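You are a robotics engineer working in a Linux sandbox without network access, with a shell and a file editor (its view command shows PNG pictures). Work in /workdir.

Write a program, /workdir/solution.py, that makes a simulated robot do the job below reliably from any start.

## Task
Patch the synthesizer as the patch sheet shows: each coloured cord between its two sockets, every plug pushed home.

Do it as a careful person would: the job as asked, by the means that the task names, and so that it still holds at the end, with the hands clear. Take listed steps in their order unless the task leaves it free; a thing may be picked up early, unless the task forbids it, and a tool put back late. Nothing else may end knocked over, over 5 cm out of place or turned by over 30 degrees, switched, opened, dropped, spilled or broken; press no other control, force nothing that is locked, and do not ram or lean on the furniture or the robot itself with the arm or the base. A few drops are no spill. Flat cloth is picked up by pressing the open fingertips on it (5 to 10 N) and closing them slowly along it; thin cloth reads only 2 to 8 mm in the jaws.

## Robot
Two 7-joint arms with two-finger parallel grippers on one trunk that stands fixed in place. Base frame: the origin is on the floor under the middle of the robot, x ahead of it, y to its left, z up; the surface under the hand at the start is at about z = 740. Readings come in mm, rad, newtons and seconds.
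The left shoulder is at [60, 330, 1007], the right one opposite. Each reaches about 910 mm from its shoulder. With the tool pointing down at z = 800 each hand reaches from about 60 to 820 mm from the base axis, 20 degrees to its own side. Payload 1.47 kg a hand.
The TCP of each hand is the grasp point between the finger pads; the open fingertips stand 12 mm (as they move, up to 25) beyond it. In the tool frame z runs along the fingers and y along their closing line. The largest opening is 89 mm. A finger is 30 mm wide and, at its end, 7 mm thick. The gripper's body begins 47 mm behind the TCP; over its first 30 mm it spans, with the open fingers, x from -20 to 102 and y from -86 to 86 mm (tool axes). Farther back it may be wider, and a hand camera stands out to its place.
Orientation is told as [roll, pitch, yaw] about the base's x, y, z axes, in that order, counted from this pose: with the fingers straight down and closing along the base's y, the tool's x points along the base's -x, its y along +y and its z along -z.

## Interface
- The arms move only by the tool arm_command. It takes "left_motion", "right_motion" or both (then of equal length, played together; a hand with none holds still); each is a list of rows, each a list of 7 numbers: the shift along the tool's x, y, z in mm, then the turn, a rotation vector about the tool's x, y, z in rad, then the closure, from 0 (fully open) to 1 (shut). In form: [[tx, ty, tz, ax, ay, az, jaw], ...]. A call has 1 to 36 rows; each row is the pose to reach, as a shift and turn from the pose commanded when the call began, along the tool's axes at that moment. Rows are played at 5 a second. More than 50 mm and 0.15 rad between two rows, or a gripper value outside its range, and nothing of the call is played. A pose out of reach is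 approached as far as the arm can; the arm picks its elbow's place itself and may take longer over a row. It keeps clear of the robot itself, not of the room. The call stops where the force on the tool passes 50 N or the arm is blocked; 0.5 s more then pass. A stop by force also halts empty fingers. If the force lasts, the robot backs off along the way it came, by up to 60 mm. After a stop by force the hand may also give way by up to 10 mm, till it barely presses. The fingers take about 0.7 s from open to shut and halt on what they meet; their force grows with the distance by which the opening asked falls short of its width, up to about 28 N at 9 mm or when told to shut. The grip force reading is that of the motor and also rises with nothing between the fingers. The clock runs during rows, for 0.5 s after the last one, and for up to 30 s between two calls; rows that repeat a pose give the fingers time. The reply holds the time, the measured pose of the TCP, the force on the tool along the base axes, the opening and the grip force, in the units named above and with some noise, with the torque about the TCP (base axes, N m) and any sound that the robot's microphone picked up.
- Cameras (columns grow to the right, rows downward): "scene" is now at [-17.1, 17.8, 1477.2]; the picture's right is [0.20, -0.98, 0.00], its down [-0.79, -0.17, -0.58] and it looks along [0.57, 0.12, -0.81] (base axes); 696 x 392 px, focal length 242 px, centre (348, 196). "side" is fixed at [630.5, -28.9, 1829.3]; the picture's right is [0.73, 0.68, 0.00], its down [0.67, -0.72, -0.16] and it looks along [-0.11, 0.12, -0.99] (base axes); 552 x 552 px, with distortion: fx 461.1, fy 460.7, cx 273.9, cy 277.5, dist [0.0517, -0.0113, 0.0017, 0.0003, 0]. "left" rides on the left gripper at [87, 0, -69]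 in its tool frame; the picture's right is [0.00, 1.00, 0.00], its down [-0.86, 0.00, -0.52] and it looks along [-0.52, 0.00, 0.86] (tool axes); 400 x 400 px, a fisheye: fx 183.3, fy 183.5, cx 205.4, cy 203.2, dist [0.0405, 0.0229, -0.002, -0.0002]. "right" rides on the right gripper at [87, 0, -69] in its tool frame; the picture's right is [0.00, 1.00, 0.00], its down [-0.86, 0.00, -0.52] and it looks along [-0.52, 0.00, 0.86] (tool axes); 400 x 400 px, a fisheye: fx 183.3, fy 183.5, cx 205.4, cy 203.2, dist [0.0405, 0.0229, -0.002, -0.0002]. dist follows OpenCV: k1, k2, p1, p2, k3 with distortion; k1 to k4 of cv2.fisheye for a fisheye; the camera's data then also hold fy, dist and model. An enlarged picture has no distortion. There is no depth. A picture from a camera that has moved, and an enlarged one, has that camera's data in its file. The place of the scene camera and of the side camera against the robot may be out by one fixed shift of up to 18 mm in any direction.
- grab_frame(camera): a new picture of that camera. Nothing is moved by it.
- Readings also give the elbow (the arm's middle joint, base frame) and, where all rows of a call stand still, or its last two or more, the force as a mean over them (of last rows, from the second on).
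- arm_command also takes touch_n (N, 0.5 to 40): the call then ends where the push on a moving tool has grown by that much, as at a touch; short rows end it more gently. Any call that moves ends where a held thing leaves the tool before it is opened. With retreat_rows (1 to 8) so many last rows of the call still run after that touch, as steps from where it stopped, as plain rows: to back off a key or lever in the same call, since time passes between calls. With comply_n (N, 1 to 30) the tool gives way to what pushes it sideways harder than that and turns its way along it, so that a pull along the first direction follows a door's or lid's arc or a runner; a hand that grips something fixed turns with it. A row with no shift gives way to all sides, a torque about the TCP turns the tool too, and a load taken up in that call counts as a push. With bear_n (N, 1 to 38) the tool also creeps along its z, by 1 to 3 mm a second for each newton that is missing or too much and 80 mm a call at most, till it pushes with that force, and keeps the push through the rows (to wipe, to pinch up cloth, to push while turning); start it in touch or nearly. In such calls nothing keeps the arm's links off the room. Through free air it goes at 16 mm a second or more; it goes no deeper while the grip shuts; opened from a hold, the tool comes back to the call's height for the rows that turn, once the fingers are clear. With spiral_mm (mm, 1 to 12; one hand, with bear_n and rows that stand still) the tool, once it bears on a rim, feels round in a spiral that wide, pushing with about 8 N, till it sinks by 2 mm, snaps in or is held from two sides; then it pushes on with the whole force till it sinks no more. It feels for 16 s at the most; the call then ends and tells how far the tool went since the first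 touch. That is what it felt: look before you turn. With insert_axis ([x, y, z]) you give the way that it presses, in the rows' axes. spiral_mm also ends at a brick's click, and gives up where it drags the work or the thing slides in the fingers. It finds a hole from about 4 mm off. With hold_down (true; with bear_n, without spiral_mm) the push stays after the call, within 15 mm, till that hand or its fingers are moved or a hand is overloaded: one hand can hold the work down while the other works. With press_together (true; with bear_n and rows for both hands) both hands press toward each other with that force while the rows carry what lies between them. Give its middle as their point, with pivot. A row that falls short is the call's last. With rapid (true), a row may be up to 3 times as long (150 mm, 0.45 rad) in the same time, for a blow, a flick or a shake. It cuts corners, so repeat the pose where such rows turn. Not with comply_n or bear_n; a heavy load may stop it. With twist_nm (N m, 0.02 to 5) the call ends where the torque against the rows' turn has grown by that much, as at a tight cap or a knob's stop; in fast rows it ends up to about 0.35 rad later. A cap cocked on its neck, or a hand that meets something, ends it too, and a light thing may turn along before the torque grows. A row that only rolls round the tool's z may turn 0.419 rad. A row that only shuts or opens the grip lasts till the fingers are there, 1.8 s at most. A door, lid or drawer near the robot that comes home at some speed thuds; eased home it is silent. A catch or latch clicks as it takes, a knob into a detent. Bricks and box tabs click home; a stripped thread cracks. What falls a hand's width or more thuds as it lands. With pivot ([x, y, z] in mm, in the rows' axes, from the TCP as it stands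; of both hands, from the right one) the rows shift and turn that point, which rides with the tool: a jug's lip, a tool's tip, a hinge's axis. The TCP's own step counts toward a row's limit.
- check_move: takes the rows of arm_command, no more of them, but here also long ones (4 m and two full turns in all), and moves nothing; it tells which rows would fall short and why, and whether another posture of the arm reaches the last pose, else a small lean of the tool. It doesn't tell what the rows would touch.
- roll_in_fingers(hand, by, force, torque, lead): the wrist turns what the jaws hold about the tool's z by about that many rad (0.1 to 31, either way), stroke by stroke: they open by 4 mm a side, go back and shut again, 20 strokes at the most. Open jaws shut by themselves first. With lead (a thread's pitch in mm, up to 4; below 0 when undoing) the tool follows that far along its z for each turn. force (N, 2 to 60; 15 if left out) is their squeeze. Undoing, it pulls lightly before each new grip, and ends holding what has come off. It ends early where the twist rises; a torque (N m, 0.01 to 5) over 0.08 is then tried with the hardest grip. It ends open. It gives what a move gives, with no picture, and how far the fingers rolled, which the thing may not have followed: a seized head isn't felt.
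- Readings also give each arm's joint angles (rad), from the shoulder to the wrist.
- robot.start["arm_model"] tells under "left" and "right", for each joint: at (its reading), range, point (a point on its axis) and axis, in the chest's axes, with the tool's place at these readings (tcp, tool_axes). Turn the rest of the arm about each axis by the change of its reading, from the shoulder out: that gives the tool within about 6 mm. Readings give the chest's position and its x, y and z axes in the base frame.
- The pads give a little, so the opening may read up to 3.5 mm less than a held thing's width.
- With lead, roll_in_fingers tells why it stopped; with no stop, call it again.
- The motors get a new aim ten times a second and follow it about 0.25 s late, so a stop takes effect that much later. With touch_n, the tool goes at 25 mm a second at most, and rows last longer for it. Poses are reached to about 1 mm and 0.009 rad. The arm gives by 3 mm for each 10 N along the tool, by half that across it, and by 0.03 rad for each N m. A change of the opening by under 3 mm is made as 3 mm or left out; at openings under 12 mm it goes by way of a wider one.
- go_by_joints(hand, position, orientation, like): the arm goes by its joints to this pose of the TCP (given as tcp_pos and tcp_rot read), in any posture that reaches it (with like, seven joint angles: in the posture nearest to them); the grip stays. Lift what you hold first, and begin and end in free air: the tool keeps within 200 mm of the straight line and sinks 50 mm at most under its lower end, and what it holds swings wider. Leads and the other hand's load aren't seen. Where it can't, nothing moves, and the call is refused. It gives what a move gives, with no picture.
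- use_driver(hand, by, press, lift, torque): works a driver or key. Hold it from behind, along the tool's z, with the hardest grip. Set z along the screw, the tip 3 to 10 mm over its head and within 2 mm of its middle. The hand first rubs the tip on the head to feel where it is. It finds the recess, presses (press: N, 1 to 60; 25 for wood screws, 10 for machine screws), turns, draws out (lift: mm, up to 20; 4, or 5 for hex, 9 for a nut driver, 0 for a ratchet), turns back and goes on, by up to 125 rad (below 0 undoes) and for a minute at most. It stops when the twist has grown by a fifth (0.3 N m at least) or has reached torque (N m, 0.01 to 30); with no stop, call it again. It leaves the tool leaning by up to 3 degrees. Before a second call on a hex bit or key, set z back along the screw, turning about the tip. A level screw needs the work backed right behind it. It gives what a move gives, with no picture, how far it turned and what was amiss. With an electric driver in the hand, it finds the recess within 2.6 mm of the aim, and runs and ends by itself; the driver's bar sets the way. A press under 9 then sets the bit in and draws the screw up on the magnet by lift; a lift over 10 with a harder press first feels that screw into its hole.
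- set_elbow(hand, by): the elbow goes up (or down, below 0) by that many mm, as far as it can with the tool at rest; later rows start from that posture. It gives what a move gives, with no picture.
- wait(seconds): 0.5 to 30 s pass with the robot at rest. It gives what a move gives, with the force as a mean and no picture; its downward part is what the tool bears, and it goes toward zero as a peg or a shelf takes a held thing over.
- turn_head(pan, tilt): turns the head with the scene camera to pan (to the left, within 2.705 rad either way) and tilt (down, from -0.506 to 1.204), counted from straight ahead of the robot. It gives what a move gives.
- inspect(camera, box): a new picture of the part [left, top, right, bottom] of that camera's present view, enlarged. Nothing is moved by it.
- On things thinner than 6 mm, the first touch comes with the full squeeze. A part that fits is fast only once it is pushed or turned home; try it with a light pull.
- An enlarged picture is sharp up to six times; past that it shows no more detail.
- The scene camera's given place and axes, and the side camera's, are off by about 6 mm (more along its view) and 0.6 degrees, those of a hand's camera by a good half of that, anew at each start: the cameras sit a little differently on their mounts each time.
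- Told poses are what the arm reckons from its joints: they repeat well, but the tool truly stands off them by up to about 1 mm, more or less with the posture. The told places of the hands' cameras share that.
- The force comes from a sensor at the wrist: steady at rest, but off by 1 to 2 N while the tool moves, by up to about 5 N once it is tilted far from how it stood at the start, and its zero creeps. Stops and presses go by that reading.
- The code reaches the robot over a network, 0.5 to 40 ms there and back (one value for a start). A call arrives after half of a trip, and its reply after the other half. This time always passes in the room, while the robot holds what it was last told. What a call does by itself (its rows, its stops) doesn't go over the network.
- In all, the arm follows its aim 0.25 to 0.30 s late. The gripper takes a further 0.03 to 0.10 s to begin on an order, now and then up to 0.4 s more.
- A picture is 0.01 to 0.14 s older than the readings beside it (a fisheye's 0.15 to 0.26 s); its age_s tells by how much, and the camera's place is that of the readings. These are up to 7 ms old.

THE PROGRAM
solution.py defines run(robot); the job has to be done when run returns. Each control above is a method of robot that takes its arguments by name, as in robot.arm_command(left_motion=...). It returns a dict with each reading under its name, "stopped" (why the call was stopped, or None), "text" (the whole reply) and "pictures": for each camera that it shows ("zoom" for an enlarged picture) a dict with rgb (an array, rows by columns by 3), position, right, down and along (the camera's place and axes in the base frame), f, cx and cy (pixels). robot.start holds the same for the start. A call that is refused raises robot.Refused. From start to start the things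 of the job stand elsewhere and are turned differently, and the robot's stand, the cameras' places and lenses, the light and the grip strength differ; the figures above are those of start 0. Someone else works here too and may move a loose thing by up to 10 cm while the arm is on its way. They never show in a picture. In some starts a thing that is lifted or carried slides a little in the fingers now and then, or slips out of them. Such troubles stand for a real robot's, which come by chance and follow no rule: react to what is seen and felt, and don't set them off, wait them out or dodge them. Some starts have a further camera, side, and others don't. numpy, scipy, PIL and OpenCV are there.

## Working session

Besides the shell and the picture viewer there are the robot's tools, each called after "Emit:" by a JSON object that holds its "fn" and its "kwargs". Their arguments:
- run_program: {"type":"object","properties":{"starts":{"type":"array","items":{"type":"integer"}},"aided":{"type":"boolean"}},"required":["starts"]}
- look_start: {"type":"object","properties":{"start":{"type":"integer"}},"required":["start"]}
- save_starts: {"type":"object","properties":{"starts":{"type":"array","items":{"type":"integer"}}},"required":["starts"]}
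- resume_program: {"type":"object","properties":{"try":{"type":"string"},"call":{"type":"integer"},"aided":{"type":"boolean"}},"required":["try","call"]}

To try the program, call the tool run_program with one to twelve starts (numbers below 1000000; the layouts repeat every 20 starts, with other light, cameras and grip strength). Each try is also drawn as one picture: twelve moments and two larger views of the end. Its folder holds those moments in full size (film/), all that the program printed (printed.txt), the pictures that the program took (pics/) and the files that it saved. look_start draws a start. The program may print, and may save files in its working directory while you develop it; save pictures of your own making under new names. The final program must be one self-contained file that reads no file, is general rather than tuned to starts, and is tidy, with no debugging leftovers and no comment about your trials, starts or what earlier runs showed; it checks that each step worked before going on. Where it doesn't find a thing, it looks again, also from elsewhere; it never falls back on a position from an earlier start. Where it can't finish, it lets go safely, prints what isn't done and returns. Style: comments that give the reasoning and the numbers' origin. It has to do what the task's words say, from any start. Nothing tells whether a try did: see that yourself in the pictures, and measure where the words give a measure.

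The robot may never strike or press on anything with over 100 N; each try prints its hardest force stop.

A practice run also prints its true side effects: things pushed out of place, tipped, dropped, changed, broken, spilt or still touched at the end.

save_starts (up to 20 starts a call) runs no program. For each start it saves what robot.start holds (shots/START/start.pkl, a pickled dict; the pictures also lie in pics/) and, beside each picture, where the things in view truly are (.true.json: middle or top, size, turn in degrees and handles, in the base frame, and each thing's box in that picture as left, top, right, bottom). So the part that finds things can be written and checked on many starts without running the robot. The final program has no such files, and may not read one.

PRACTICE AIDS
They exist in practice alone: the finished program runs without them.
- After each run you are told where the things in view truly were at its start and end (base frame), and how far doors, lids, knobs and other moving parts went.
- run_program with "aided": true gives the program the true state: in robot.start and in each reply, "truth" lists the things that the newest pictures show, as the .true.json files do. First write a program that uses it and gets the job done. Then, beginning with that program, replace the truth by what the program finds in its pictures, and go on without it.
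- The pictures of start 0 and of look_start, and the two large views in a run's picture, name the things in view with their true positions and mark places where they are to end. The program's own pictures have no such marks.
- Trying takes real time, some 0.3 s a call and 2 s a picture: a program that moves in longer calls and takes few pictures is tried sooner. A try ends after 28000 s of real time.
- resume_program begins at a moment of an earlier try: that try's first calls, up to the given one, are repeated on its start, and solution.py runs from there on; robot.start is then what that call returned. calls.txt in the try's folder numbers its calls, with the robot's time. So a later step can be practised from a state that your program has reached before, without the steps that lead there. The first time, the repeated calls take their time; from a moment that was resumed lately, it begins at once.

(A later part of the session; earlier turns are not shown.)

Emit:
{"fn": "run_program", "kwargs": {"starts": [28,29,32,34,35,37,38,39,23,26,31,36]}}

```text
start 28: the program ran to its end; ended at 1464 s after 702 calls; force stops 0; side effects: none; picture: runs/030_start28/film.png
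truly, at the start (base frame, mm): white patch cord middle [617.0, -249.0, 743.0]; white patch plug middle [523.0, -293.0, 747.0], turned -53.0 degrees; white patch plug middle [546.0, -325.0, 747.0], turned -54.0 degrees; red patch cord middle [804.0, 197.0, 743.0]; red patch plug middle [703.0, 224.0, 747.0], turned -93.0 degrees; red patch plug middle [701.0, 184.0, 747.0], turned -94.0 degrees; yellow patch cord middle [810.0, -484.0, 743.0]; yellow patch plug middle [716.0, -438.0, 747.0], turned -105.0 degrees; yellow patch plug middle [706.0, -476.0, 747.0], turned -105.0 degrees; blue patch cord middle [681.0, 92.0, 743.0]; blue patch plug middle [602.0, 161.0, 747.0], turned -120.0 degrees; blue patch plug middle [582.0, 127.0, 747.0], turned -120.0 degrees; green patch cord middle [616.0, 400.0, 743.0]; green patch plug middle [512.0, 411.0, 747.0], turned -84.0 degrees; green patch plug middle [516.0, 371.0, 747.0], turned -84.0 degrees; orange patch cord middle [692.0, -417.0, 743.0]
truly, at the end (base frame, mm): white patch cord middle [607.0, 51.0, 822.0]; white patch plug middle [632.0, -12.0, 795.0], turned -14.0 degrees; white patch plug middle [634.0, 34.0, 795.0], turned 88.0 degrees; red patch cord middle [642.0, -17.0, 854.0]; red patch plug middle [595.0, -11.0, 795.0], turned 91.0 degrees; red patch plug middle [630.0, -58.0, 795.0], turned -19.0 degrees; yellow patch cord middle [603.0, -60.0, 860.0]; yellow patch plug middle [625.0, -150.0, 795.0], turned -41.0 degrees; yellow patch plug middle [558.0, -9.0, 795.0], turned 71.0 degrees; blue patch cord middle [603.0, -31.0, 840.0]; blue patch plug middle [556.0, -55.0, 795.0], turned -7.0 degrees; blue patch plug middle [628.0, -104.0, 795.0], turned 88.0 degrees; green patch cord middle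 [565.0, -176.0, 843.0]; green patch plug middle [624.0, -196.0, 795.0], turned 124.0 degrees; green patch plug middle [554.0, -101.0, 795.0], turned 16.0 degrees; orange patch cord middle [561.0, -172.0, 826.0]
All 7 cords are patched.

start 29: the program ran to its end; ended at 2087 s after 1011 calls; force stops 1, the hardest at 50 N; side effects: none; picture: runs/030_start29/film.png
truly, at the start (base frame, mm): white patch cord middle [751.0, -315.0, 743.0]; white patch plug middle [656.0, -271.0, 747.0], turned -104.0 degrees; white patch plug middle [647.0, -310.0, 747.0], turned -104.0 degrees; red patch cord middle [662.0, 195.0, 743.0]; red patch plug middle [562.0, 227.0, 747.0], turned -96.0 degrees; red patch plug middle [557.0, 187.0, 747.0], turned -96.0 degrees; yellow patch cord middle [809.0, -527.0, 743.0]; yellow patch plug middle [710.0, -493.0, 747.0], turned -99.0 degrees; yellow patch plug middle [704.0, -532.0, 747.0], turned -99.0 degrees; blue patch cord middle [798.0, 130.0, 743.0]; blue patch plug middle [695.0, 148.0, 747.0], turned -89.0 degrees; blue patch plug middle [695.0, 108.0, 747.0], turned -89.0 degrees; green patch cord middle [689.0, 350.0, 743.0]; green patch plug middle [612.0, 420.0, 747.0], turned -121.0 degrees; green patch plug middle [591.0, 385.0, 747.0], turned -121.0 degrees; orange patch cord middle [642.0, -349.0, 743.0]
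truly, at the end (base frame, mm): white patch cord middle [663.0, 8.0, 820.0]; white patch plug middle [700.0, 30.0, 795.0], turned 94.0 degrees; white patch plug middle [696.0, -16.0, 795.0], turned 115.0 degrees; red patch cord middle [634.0, -41.0, 832.0]; red patch plug middle [692.0, -62.0, 795.0], turned -33.0 degrees; red patch plug middle [659.0, -13.0, 795.0], turned 34.0 degrees; yellow patch cord middle [638.0, -76.0, 873.0]; yellow patch plug middle [684.0, -154.0, 795.0], turned -67.0 degrees; yellow patch plug middle [623.0, -10.0, 795.0], turned 157.0 degrees; blue patch cord middle [652.0, -94.0, 825.0]; blue patch plug middle [618.0, -56.0, 795.0], turned 92.0 degrees; blue patch plug middle [688.0, -108.0, 795.0], turned -43.0 degrees; green patch cord middle [641.0, -161.0, 825.0]; green patch plug middle [680.0, -199.0, 795.0], turned -135.0 degrees; green patch plug middle [615.0, -101.0, 795.0], turned 0.0 degrees; orange patch cord middle [680.0, -152.0, 848.0]
Trying again: the fingers met something beside the blue plug
Trying again: the fingers met something beside the blue plug
All 7 cords are patched.

start 32: the program ran to its end; ended at 1580 s after 742 calls; force stops 0; side effects: none; picture: runs/030_start32/film.png
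truly, at the start (base frame, mm): white patch cord middle [627.0, -232.0, 743.0]; white patch plug middle [522.0, -223.0, 747.0], turned -83.0 degrees; white patch plug middle [527.0, -263.0, 747.0], turned -83.0 degrees; red patch cord middle [571.0, 180.0, 743.0]; red patch plug middle [473.0, 145.0, 747.0], turned -59.0 degrees; red patch plug middle [493.0, 111.0, 747.0], turned -59.0 degrees; yellow patch cord middle [730.0, -453.0, 743.0]; yellow patch plug middle [628.0, -430.0, 747.0], turned -92.0 degrees; yellow patch plug middle [627.0, -469.0, 747.0], turned -92.0 degrees; blue patch cord middle [756.0, 176.0, 743.0]; blue patch plug middle [670.0, 192.0, 747.0], turned -86.0 degrees; blue patch plug middle [673.0, 152.0, 747.0], turned -86.0 degrees; green patch cord middle [764.0, 376.0, 743.0]; green patch plug middle [684.0, 443.0, 747.0], turned -119.0 degrees; green patch plug middle [665.0, 409.0, 747.0], turned -119.0 degrees; orange patch cord middle [618.0, -346.0, 743.0]
truly, at the end (base frame, mm): white patch cord middle [671.0, 81.0, 822.0]; white patch plug middle [646.0, 31.0, 795.0], turned -23.0 degrees; white patch plug middle [644.0, 77.0, 795.0], turned 78.0 degrees; red patch cord middle [667.0, 21.0, 827.0]; red patch plug middle [610.0, 29.0, 795.0], turned -141.0 degrees; red patch plug middle [649.0, -15.0, 795.0], turned 103.0 degrees; yellow patch cord middle [577.0, -51.0, 862.0]; yellow patch plug middle [654.0, -106.0, 795.0], turned 14.0 degrees; yellow patch plug middle [573.0, 27.0, 795.0], turned 110.0 degrees; blue patch cord middle [600.0, -6.0, 820.0]; blue patch plug middle [575.0, -19.0, 795.0], turned 5.0 degrees; blue patch plug middle [651.0, -61.0, 795.0], turned 23.0 degrees; green patch cord middle [600.0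, -116.0, 863.0]; green patch plug middle [657.0, -152.0, 795.0], turned 103.0 degrees; green patch plug middle [578.0, -65.0, 795.0], turned 40.0 degrees; orange patch cord middle [570.0, -119.0, 851.0]
All 7 cords are patched.

start 34: the program ran to its end; ended at 1740 s after 816 calls; force stops 0; side effects: none; picture: runs/030_start34/film.png
truly, at the start (base frame, mm): white patch cord middle [841.0, -217.0, 743.0]; white patch plug middle [740.0, -189.0, 747.0], turned -94.0 degrees; white patch plug middle [737.0, -228.0, 747.0], turned -95.0 degrees; red patch cord middle [752.0, 314.0, 743.0]; red patch plug middle [649.0, 332.0, 747.0], turned -88.0 degrees; red patch plug middle [650.0, 292.0, 747.0], turned -89.0 degrees; yellow patch cord middle [747.0, -327.0, 743.0]; yellow patch plug middle [648.0, -359.0, 747.0], turned -61.0 degrees; yellow patch plug middle [668.0, -394.0, 747.0], turned -61.0 degrees; blue patch cord middle [692.0, 238.0, 743.0]; blue patch plug middle [587.0, 252.0, 747.0], turned -78.0 degrees; blue patch plug middle [595.0, 213.0, 747.0], turned -78.0 degrees; green patch cord middle [820.0, 486.0, 743.0]; green patch plug middle [716.0, 488.0, 747.0], turned -80.0 degrees; green patch plug middle [723.0, 449.0, 747.0], turned -80.0 degrees; orange patch cord middle [671.0, -214.0, 743.0]
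truly, at the end (base frame, mm): white patch cord middle [627.0, 130.0, 824.0]; white patch plug middle [642.0, 81.0, 795.0], turned 166.0 degrees; white patch plug middle [648.0, 127.0, 795.0], turned 65.0 degrees; red patch cord middle [624.0, 46.0, 822.0]; red patch plug middle [605.0, 86.0, 795.0], turned 88.0 degrees; red patch plug middle [636.0, 35.0, 795.0], turned 109.0 degrees; yellow patch cord middle [614.0, 38.0, 834.0]; yellow patch plug middle [625.0, -56.0, 795.0], turned -62.0 degrees; yellow patch plug middle [568.0, 90.0, 795.0], turned 73.0 degrees; blue patch cord middle [592.0, 55.0, 860.0]; blue patch plug middle [563.0, 45.0, 795.0], turned 133.0 degrees; blue patch plug middle [631.0, -10.0, 795.0], turned -34.0 degrees; green patch cord middle [580.0, -70.0, 822.0]; green patch plug middle [557.0, -1.0, 795.0], turned 112.0 degrees; green patch plug middle [619.0, -101.0, 795.0], turned -38.0 degrees; orange patch cord middle [545.0, -80.0, 874.0]
Trying again: the fingers met something beside the white plug
Trying again: the fingers met something beside the purple plug
Trying again: the fingers met something beside the purple plug
Trying again: the fingers met something beside the purple plug
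All 7 cords are patched.

start 35: the program ran to its end; ended at 1566 s after 776 calls; force stops 0; side effects: none; picture: runs/030_start35/film.png
truly, at the start (base frame, mm): white patch cord middle [661.0, -303.0, 743.0]; white patch plug middle [557.0, -287.0, 747.0], turned -87.0 degrees; white patch plug middle [559.0, -327.0, 747.0], turned -87.0 degrees; red patch cord middle [723.0, 234.0, 743.0]; red patch plug middle [619.0, 222.0, 747.0], turned -72.0 degrees; red patch plug middle [631.0, 184.0, 747.0], turned -72.0 degrees; yellow patch cord middle [691.0, -544.0, 743.0]; yellow patch plug middle [615.0, -472.0, 747.0], turned -123.0 degrees; yellow patch plug middle [593.0, -506.0, 747.0], turned -123.0 degrees; blue patch cord middle [584.0, 155.0, 743.0]; blue patch plug middle [483.0, 180.0, 747.0], turned -93.0 degrees; blue patch plug middle [481.0, 140.0, 747.0], turned -93.0 degrees; green patch cord middle [521.0, 353.0, 743.0]; green patch plug middle [429.0, 401.0, 747.0], turned -106.0 degrees; green patch plug middle [418.0, 363.0, 747.0], turned -106.0 degrees; orange patch cord middle [620.0, -398.0, 743.0]
truly, at the end (base frame, mm): white patch cord middle [561.0, 34.0, 821.0]; white patch plug middle [598.0, -23.0, 795.0], turned -26.0 degrees; white patch plug middle [588.0, 22.0, 795.0], turned 90.0 degrees; red patch cord middle [554.0, -36.0, 835.0]; red patch plug middle [562.0, -31.0, 795.0], turned 58.0 degrees; red patch plug middle [608.0, -68.0, 795.0], turned 5.0 degrees; yellow patch cord middle [567.0, -90.0, 882.0]; yellow patch plug middle [526.0, -39.0, 795.0], turned 94.0 degrees; yellow patch plug middle [627.0, -158.0, 795.0], turned -15.0 degrees; blue patch cord middle [542.0, -100.0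, 866.0]; blue patch plug middle [536.0, -84.0, 795.0], turned 68.0 degrees; blue patch plug middle [618.0, -113.0, 795.0], turned 87.0 degrees; green patch cord middle [570.0, -179.0, 830.0]; green patch plug middle [637.0, -203.0, 795.0], turned 35.0 degrees; green patch plug middle [545.0, -129.0, 795.0], turned 23.0 degrees; orange patch cord middle [554.0, -196.0, 833.0]
All 7 cords are patched.

start 37: the program ran to its end; ended at 1747 s after 908 calls; force stops 0; side effects: none; picture: runs/030_start37/film.png
truly, at the start (base frame, mm): white patch cord middle [755.0, -257.0, 743.0]; white patch plug middle [653.0, -233.0, 747.0], turned -91.0 degrees; white patch plug middle [651.0, -273.0, 747.0], turned -92.0 degrees; red patch cord middle [733.0, 239.0, 743.0]; red patch plug middle [633.0, 268.0, 747.0], turned -95.0 degrees; red patch plug middle [629.0, 228.0, 747.0], turned -95.0 degrees; yellow patch cord middle [795.0, -417.0, 743.0]; yellow patch plug middle [691.0, -426.0, 747.0], turned -74.0 degrees; yellow patch plug middle [702.0, -464.0, 747.0], turned -74.0 degrees; blue patch cord middle [726.0, 175.0, 743.0]; blue patch plug middle [623.0, 195.0, 747.0], turned -90.0 degrees; blue patch plug middle [623.0, 155.0, 747.0], turned -90.0 degrees; green patch cord middle [608.0, 349.0, 743.0]; green patch plug middle [518.0, 312.0, 747.0], turned -71.0 degrees; green patch plug middle [531.0, 275.0, 747.0], turned -71.0 degrees; orange patch cord middle [731.0, -331.0, 743.0]
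truly, at the end (base frame, mm): white patch cord middle [706.0, 35.0, 828.0]; white patch plug middle [718.0, 64.0, 795.0], turned -161.0 degrees; white patch plug middle [703.0, 21.0, 795.0], turned 134.0 degrees; red patch cord middle [654.0, -14.0, 841.0]; red patch plug middle [688.0, -23.0, 795.0], turned -160.0 degrees; red patch plug middle [668.0, 33.0, 795.0], turned 67.0 degrees; yellow patch cord middle [604.0, -34.0, 847.0]; yellow patch plug middle [658.0, -110.0, 795.0], turned 6.0 degrees; yellow patch plug middle [633.0, 45.0, 795.0], turned 151.0 degrees; blue patch cord middle [606.0, -54.0, 834.0]; blue patch plug middle [618.0, 1.0, 795.0], turned 72.0 degrees; blue patch plug middle [673.0, -66.0, 799.0], turned 62.0 degrees; green patch cord middle [604.0, -105.0, 827.0]; green patch plug middle [643.0, -154.0, 795.0], turned 67.0 degrees; green patch plug middle [603.0, -42.0, 795.0], turned 23.0 degrees; orange patch cord middle [641.0, -93.0, 826.0]
All 7 cords are patched.

start 38: the program ran to its end; ended at 1563 s after 795 calls; force stops 0; side effects: none; picture: runs/030_start38/film.png
truly, at the start (base frame, mm): white patch cord middle [725.0, -266.0, 743.0]; white patch plug middle [624.0, -240.0, 747.0], turned -93.0 degrees; white patch plug middle [622.0, -280.0, 747.0], turned -93.0 degrees; red patch cord middle [743.0, 265.0, 743.0]; red patch plug middle [640.0, 282.0, 747.0], turned -88.0 degrees; red patch plug middle [641.0, 242.0, 747.0], turned -88.0 degrees; yellow patch cord middle [551.0, -350.0, 743.0]; yellow patch plug middle [453.0, -314.0, 747.0], turned -100.0 degrees; yellow patch plug middle [447.0, -353.0, 747.0], turned -100.0 degrees; blue patch cord middle [635.0, 225.0, 743.0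]; blue patch plug middle [535.0, 193.0, 747.0], turned -61.0 degrees; blue patch plug middle [555.0, 158.0, 747.0], turned -61.0 degrees; green patch cord middle [769.0, 443.0, 743.0]; green patch plug middle [664.0, 447.0, 747.0], turned -80.0 degrees; green patch plug middle [671.0, 407.0, 747.0], turned -80.0 degrees; orange patch cord middle [575.0, -277.0, 743.0]
truly, at the end (base frame, mm): white patch cord middle [623.0, 45.0, 823.0]; white patch plug middle [668.0, 19.0, 795.0], turned 60.0 degrees; white patch plug middle [671.0, 65.0, 795.0], turned -176.0 degrees; red patch cord middle [620.0, -26.0, 822.0]; red patch plug middle [631.0, 22.0, 795.0], turned 177.0 degrees; red patch plug middle [664.0, -27.0, 795.0], turned 18.0 degrees; yellow patch cord middle [625.0, -30.0, 871.0]; yellow patch plug middle [594.0, 25.0, 795.0], turned 72.0 degrees; yellow patch plug middle [656.0, -118.0, 795.0], turned 139.0 degrees; blue patch cord middle [615.0, -14.0, 863.0]; blue patch plug middle [590.0, -21.0, 795.0], turned 45.0 degrees; blue patch plug middle [660.0, -73.0, 795.0], turned 85.0 degrees; green patch cord middle [576.0, -135.0, 855.0]; green patch plug middle [652.0, -164.0, 795.0], turned 62.0 degrees; green patch plug middle [586.0, -66.0, 795.0], turned 70.0 degrees; orange patch cord middle [590.0, -131.0, 825.0]
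Trying again: the fingers met something beside the white plug
Trying again: the fingers met something beside the white plug
All 7 cords are patched.

start 39: the program ran to its end; ended at 1939 s after 856 calls; force stops 0; side effects: none; picture: runs/030_start39/film.png
truly, at the start (base frame, mm): white patch cord middle [761.0, -357.0, 743.0]; white patch plug middle [658.0, -342.0, 747.0], turned -87.0 degrees; white patch plug middle [659.0, -381.0, 747.0], turned -87.0 degrees; red patch cord middle [602.0, 94.0, 743.0]; red patch plug middle [505.0, 132.0, 747.0], turned -100.0 degrees; red patch plug middle [498.0, 93.0, 747.0], turned -100.0 degrees; yellow patch cord middle [793.0, -482.0, 743.0]; yellow patch plug middle [693.0, -510.0, 747.0], turned -64.0 degrees; yellow patch plug middle [711.0, -545.0, 747.0], turned -64.0 degrees; blue patch cord middle [596.0, -47.0, 743.0]; blue patch plug middle [508.0, 8.0, 747.0], turned -109.0 degrees; blue patch plug middle [492.0, -28.0, 747.0], turned -113.0 degrees; green patch cord middle [608.0, 325.0, 743.0]; green patch plug middle [505.0, 343.0, 747.0], turned -88.0 degrees; green patch plug middle [506.0, 303.0, 747.0], turned -88.0 degrees; orange patch cord middle [607.0, -399.0, 743.0]
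truly, at the end (base frame, mm): white patch cord middle [672.0, -78.0, 819.0]; white patch plug middle [686.0, -27.0, 795.0], turned 133.0 degrees; white patch plug middle [699.0, -71.0, 795.0], turned 163.0 degrees; red patch cord middle [685.0, -55.0, 835.0]; red patch plug middle [664.0, -81.0, 795.0], turned 45.0 degrees; red patch plug middle [712.0, -115.0, 795.0], turned 31.0 degrees; yellow patch cord middle [655.0, -160.0, 859.0]; yellow patch plug middle [628.0, -92.0, 795.0], turned 111.0 degrees; yellow patch plug middle [739.0, -203.0, 795.0], turned 170.0 degrees; blue patch cord middle [558.0, -65.0, 755.0]; blue patch plug middle [631.0, 27.0, 747.0], turned 166.0 degrees; blue patch plug middle [504.0, 32.0, 747.0], turned 9.0 degrees; green patch cord middle [689.0, -240.0, 849.0]; green patch plug middle [752.0, -247.0, 795.0], turned -154.0 degrees; green patch plug middle [655.0, -180.0, 795.0], turned 105.0 degrees; orange patch cord middle [693.0, -197.0, 819.0]
Trying again: the blue plug could not be carried off
Trying again: the blue plug could not be carried off
Trying again: the blue plug could not be carried off
Trying again: the blue plug could not be carried off
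Trying again: the blue plug could not be carried off
Trying again: the blue plug could not be carried off
Trying again: the blue plug could not be carried off
Trying again: the blue plug could not be carried off
Not patched: blue

start 23: the program ran to its end; ended at 1481 s after 765 calls; force stops 0; side effects: none; picture: runs/030_start23/film.png
truly, at the start (base frame, mm): white patch cord middle [671.0, -218.0, 743.0]; white patch plug middle [572.0, -184.0, 747.0], turned -98.0 degrees; white patch plug middle [566.0, -224.0, 747.0], turned -98.0 degrees; red patch cord middle [820.0, 281.0, 743.0]; red patch plug middle [723.0, 321.0, 747.0], turned -101.0 degrees; red patch plug middle [715.0, 282.0, 747.0], turned -101.0 degrees; yellow patch cord middle [647.0, -320.0, 743.0]; yellow patch plug middle [542.0, -328.0, 747.0], turned -60.0 degrees; yellow patch plug middle [562.0, -362.0, 747.0], turned -60.0 degrees; blue patch cord middle [677.0, 246.0, 743.0]; blue patch plug middle [576.0, 274.0, 747.0], turned -94.0 degrees; blue patch plug middle [573.0, 234.0, 747.0], turned -94.0 degrees; green patch cord middle [607.0, 413.0, 743.0]; green patch plug middle [503.0, 421.0, 747.0], turned -83.0 degrees; green patch plug middle [508.0, 381.0, 747.0], turned -83.0 degrees; orange patch cord middle [775.0, -292.0, 743.0]
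truly, at the end (base frame, mm): white patch cord middle [634.0, 111.0, 814.0]; white patch plug middle [672.0, 71.0, 795.0], turned 25.0 degrees; white patch plug middle [679.0, 116.0, 795.0], turned 46.0 degrees; red patch cord middle [661.0, 47.0, 824.0]; red patch plug middle [635.0, 76.0, 795.0], turned 110.0 degrees; red patch plug middle [665.0, 25.0, 795.0], turned 131.0 degrees; yellow patch cord middle [598.0, 12.0, 876.0]; yellow patch plug middle [652.0, -66.0, 795.0], turned 30.0 degrees; yellow patch plug middle [599.0, 81.0, 795.0], turned 94.0 degrees; blue patch cord middle [590.0, 23.0, 858.0]; blue patch plug middle [659.0, -21.0, 795.0], turned -27.0 degrees; blue patch plug middle [592.0, 36.0, 795.0], turned -12.0 degrees; green patch cord middle [587.0, -71.0, 834.0]; green patch plug middle [646.0, -112.0, 795.0], turned 86.0 degrees; green patch plug middle [586.0, -10.0, 795.0], turned 36.0 degrees; orange patch cord middle [576.0, -90.0, 825.0]
All 7 cords are patched.

start 26: the program ran to its end; ended at 3475 s after 1760 calls; force stops 1, the hardest at 50 N; side effects: none; picture: runs/030_start26/film.png
truly, at the start (base frame, mm): white patch cord middle [662.0, -374.0, 743.0]; white patch plug middle [565.0, -336.0, 747.0], turned -100.0 degrees; white patch plug middle [558.0, -375.0, 747.0], turned -100.0 degrees; red patch cord middle [554.0, 204.0, 744.0]; red patch plug middle [458.0, 157.0, 747.0], turned -56.0 degrees; red patch plug middle [484.0, 130.0, 747.0], turned -55.0 degrees; yellow patch cord middle [636.0, -615.0, 743.0]; yellow patch plug middle [561.0, -542.0, 747.0], turned -124.0 degrees; yellow patch plug middle [539.0, -575.0, 747.0], turned -124.0 degrees; blue patch cord middle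 [675.0, 43.0, 743.0]; blue patch plug middle [586.0, 97.0, 747.0], turned -110.0 degrees; blue patch plug middle [572.0, 60.0, 747.0], turned -110.0 degrees; green patch cord middle [546.0, 242.0, 745.0]; green patch plug middle [479.0, 320.0, 747.0], turned -124.0 degrees; green patch plug middle [438.0, 268.0, 747.0], turned -112.0 degrees; orange patch cord middle [734.0, -393.0, 745.0]
truly, at the end (base frame, mm): white patch cord middle [608.0, -18.0, 817.0]; white patch plug middle [633.0, -64.0, 795.0], turned -73.0 degrees; white patch plug middle [629.0, -18.0, 795.0], turned 72.0 degrees; red patch cord middle [618.0, -41.0, 834.0]; red patch plug middle [596.0, -67.0, 795.0], turned 9.0 degrees; red patch plug middle [637.0, -109.0, 795.0], turned 64.0 degrees; yellow patch cord middle [613.0, -110.0, 874.0]; yellow patch plug middle [560.0, -70.0, 795.0], turned 117.0 degrees; yellow patch plug middle [646.0, -201.0, 795.0], turned -15.0 degrees; blue patch cord middle [573.0, -140.0, 876.0]; blue patch plug middle [564.0, -116.0, 795.0], turned 159.0 degrees; blue patch plug middle [642.0, -155.0, 795.0], turned 60.0 degrees; green patch cord middle [646.0, -284.0, 783.0]; green patch plug middle [563.0, -337.0, 747.0], turned 159.0 degrees; green patch plug middle [650.0, -247.0, 795.0], turned 163.0 degrees; orange patch cord middle [640.0, -228.0, 836.0]
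Trying again: the green plug did not go home
Trying again: the right hand holds 0.0 mm, not the green plug's 6.4
Trying again: the green plug is held back by a cord
Trying again: the green plug is held back by a cord
Trying again: the green plug is held back by a cord
Not patched: green

start 31: the program ran to its end; ended at 2017 s after 1133 calls; force stops 0; side effects: none; picture: runs/030_start31/film.png
truly, at the start (base frame, mm): white patch cord middle [739.0, -193.0, 743.0]; white patch plug middle [635.0, -191.0, 747.0], turned -80.0 degrees; white patch plug middle [641.0, -230.0, 747.0], turned -80.0 degrees; red patch cord middle [852.0, 341.0, 743.0]; red patch plug middle [748.0, 332.0, 747.0], turned -73.0 degrees; red patch plug middle [759.0, 294.0, 747.0], turned -73.0 degrees; yellow patch cord middle [606.0, -407.0, 743.0]; yellow patch plug middle [517.0, -352.0, 747.0], turned -111.0 degrees; yellow patch plug middle [503.0, -390.0, 747.0], turned -111.0 degrees; blue patch cord middle [690.0, 244.0, 743.0]; blue patch plug middle [594.0, 286.0, 747.0], turned -103.0 degrees; blue patch plug middle [585.0, 247.0, 747.0], turned -103.0 degrees; green patch cord middle [599.0, 416.0, 743.0]; green patch plug middle [503.0, 375.0, 747.0], turned -56.0 degrees; green patch plug middle [525.0, 343.0, 747.0], turned -56.0 degrees; orange patch cord middle [712.0, -328.0, 743.0]
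truly, at the end (base frame, mm): white patch cord middle [742.0, 89.0, 859.0]; white patch plug middle [712.0, 116.0, 795.0], turned -95.0 degrees; white patch plug middle [699.0, 72.0, 795.0], turned 118.0 degrees; red patch cord middle [626.0, 53.0, 829.0]; red patch plug middle [686.0, 28.0, 795.0], turned 58.0 degrees; red patch plug middle [663.0, 82.0, 795.0], turned 26.0 degrees; yellow patch cord middle [630.0, 3.0, 837.0]; yellow patch plug middle [628.0, 93.0, 795.0], turned 159.0 degrees; yellow patch plug middle [659.0, -61.0, 795.0], turned 43.0 degrees; blue patch cord middle [627.0, -16.0, 819.0]; blue patch plug middle [672.0, -17.0, 795.0], turned -155.0 degrees; blue patch plug middle [615.0, 49.0, 795.0], turned 96.0 degrees; green patch cord middle [601.0, -59.0, 824.0]; green patch plug middle [646.0, -105.0, 795.0], turned 82.0 degrees; green patch plug middle [602.0, 4.0, 795.0], turned 32.0 degrees; orange patch cord middle [644.0, -48.0, 824.0]
Trying again: the yellow plug did not go home
All 7 cords are patched.

start 36: the program ran to its end; ended at 1921 s after 1042 calls; force stops 0; side effects: none; picture: runs/030_start36/film.png
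truly, at the start (base frame, mm): white patch cord middle [683.0, -231.0, 743.0]; white patch plug middle [579.0, -220.0, 747.0], turned -85.0 degrees; white patch plug middle [583.0, -260.0, 747.0], turned -85.0 degrees; red patch cord middle [555.0, 203.0, 743.0]; red patch plug middle [467.0, 213.0, 747.0], turned -108.0 degrees; red patch plug middle [455.0, 176.0, 747.0], turned -108.0 degrees; yellow patch cord middle [615.0, -473.0, 743.0]; yellow patch plug middle [536.0, -404.0, 747.0], turned -120.0 degrees; yellow patch plug middle [516.0, -439.0, 747.0], turned -120.0 degrees; blue patch cord middle [699.0, 151.0, 743.0]; blue patch plug middle [609.0, 205.0, 747.0], turned -110.0 degrees; blue patch plug middle [596.0, 167.0, 747.0], turned -110.0 degrees; green patch cord middle [573.0, 399.0, 743.0]; green patch plug middle [490.0, 463.0, 747.0], turned -116.0 degrees; green patch plug middle [473.0, 427.0, 747.0], turned -116.0 degrees; orange patch cord middle [639.0, -304.0, 743.0]
truly, at the end (base frame, mm): white patch cord middle [605.0, 100.0, 835.0]; white patch plug middle [592.0, 39.0, 795.0], turned -16.0 degrees; white patch plug middle [583.0, 84.0, 795.0], turned 82.0 degrees; red patch cord middle [539.0, -3.0, 818.0]; red patch plug middle [555.0, 32.0, 795.0], turned 83.0 degrees; red patch plug middle [600.0, -6.0, 795.0], turned -8.0 degrees; yellow patch cord middle [556.0, -51.0, 843.0]; yellow patch plug middle [616.0, -97.0, 795.0], turned -144.0 degrees; yellow patch plug middle [519.0, 26.0, 795.0], turned -76.0 degrees; blue patch cord middle [472.0, -29.0, 793.0]; blue patch plug middle [527.0, -20.0, 803.0], turned 134.0 degrees; blue patch plug middle [501.0, -23.0, 807.0], turned 26.0 degrees; green patch cord middle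 [541.0, -119.0, 863.0]; green patch plug middle [624.0, -142.0, 795.0], turned 58.0 degrees; green patch plug middle [535.0, -65.0, 795.0], turned 30.0 degrees; orange patch cord middle [546.0, -112.0, 839.0]
Trying again: the right hand holds 7.7 mm, not the blue plug's 14.0
Trying again: the right hand did not get where it was sent (it fell short)
Trying again: no plug was seen within reach
Trying again: the blue plug is no longer where it lay
Trying again: no plug was seen within reach
Not patched: blue
```

```bash
cd /workdir; ls; wc -l src/*.py; cat dev/b.sh; python3 dev/st.py 030_start{28,29,32,34,35,37,38,39,23,26,31,36}
```

```text
dev
pics
room0.pkl
runs
shots
solution.py
src
start0
  132 src/00_head.py
   69 src/10_view.py
  138 src/20_panel.py
  141 src/30_plugs.py
   82 src/40_sheet.py
   82 src/50_arm.py
  126 src/55_body.py
   45 src/58_room.py
  299 src/60_plan.py
  644 src/70_task.py
 1758 total
#!/bin/bash
# dev/lib.py = all of src. 's': solution.py without the DBG lines; 'd [steps]': with them (+snapshots);
# 'r RUN CALL [steps]': resume from a snapshot; '-': debug build plus stdin
cd /workdir; cat src/*.py > dev/lib.py
case "$1" in
-) cat dev/lib.py dev/dbg.py - > solution.py;;
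d) cat dev/lib.py dev/dbg.py > solution.py; [ -n "$2" ] && echo "MOST_STEPS = $2" >> solution.py;;
r) cat dev/lib.py dev/dbg.py > solution.py; echo "RESUME = '/workdir/runs/$2/state_$3.pkl'" >> solution.py; [ -n "$4" ] && echo "MOST_STEPS = $4" >> solution.py;;
s) grep -v '# DBG$' dev/lib.py > solution.py;;
esac; true
28 w00+ w01+(-65) o14+ o15S(-35) r11+ r02+(-204) p10+ p13+(0) b22+ b03+(164) g05+ g23+(213) y21S y04+(209)
29 w01+ w00S(28) o14S o15+(35) r11+ r02+(203) p13+ p10+(-10) g05+ glay glay glay U1125 b22S !1368 !1398 b03+(-230) y21S y04S(216) g05+ glay glay g23S(152)
32 w00S w01+(249) o14+ o15+(22) r11+ rlay r02+(-81) p10+ p13+(1) g23+ g05+(140) b22+ b03+(129) y21+ y04S(-76)
34 !55 w00+ wlay w01+(-275) o15+ o14+(-86) r11+ r02+(-68) !703 !742 play !781 g23S g05+(-200) y21S y04+(187) b22+ b03+(142) p10+ p13+(27)
35 w00+ w01S(-100) o14+ o15+(234) r11+ r02+(141) p10+/f2 p13+(213) b22S b03+(165) g05+ g23+(163) y21S/f2 y04+(105)
37 w01+ w00+(168) o14S o15+(-3) r11+ r02+(203) p13+ p10+(92) b22+ b03S(201)/f5 g05+ g23+(234) y21+ y04+(-33)
38 !56 !96 o14+ o15+(-15) r11+ r02+(186) w00+/f2 w01S(5) p13S p10+(76) b22+ b03+(182) g23S g05+(-15) y21S y04+(210)
39 w01+ w00+(19) r11+ r02+(147) olay o14+ olay olay o15+(-238) p13+ play p10+(63) !1092 g23+ g05+(163) y21S y04+(215) !1591 !1653 !1707 !1761 !1821 !1869 !1938
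23 w00+ w01+(10) o14+ o15+(27) r11+ r02S(-16) p10+ p13+(-248) b22S b03+(193) g05S g23+(220) y21+ y04S(-75)Traceback (most recent call last):
  File "/workdir/dev/st.py", line 14, in <module>
    if w[1]=='feel': cur['feel']+=1; cur['t']=w[0]
                     ~~~^^^^^^^^
TypeError: 'NoneType' object is not subscriptable
```

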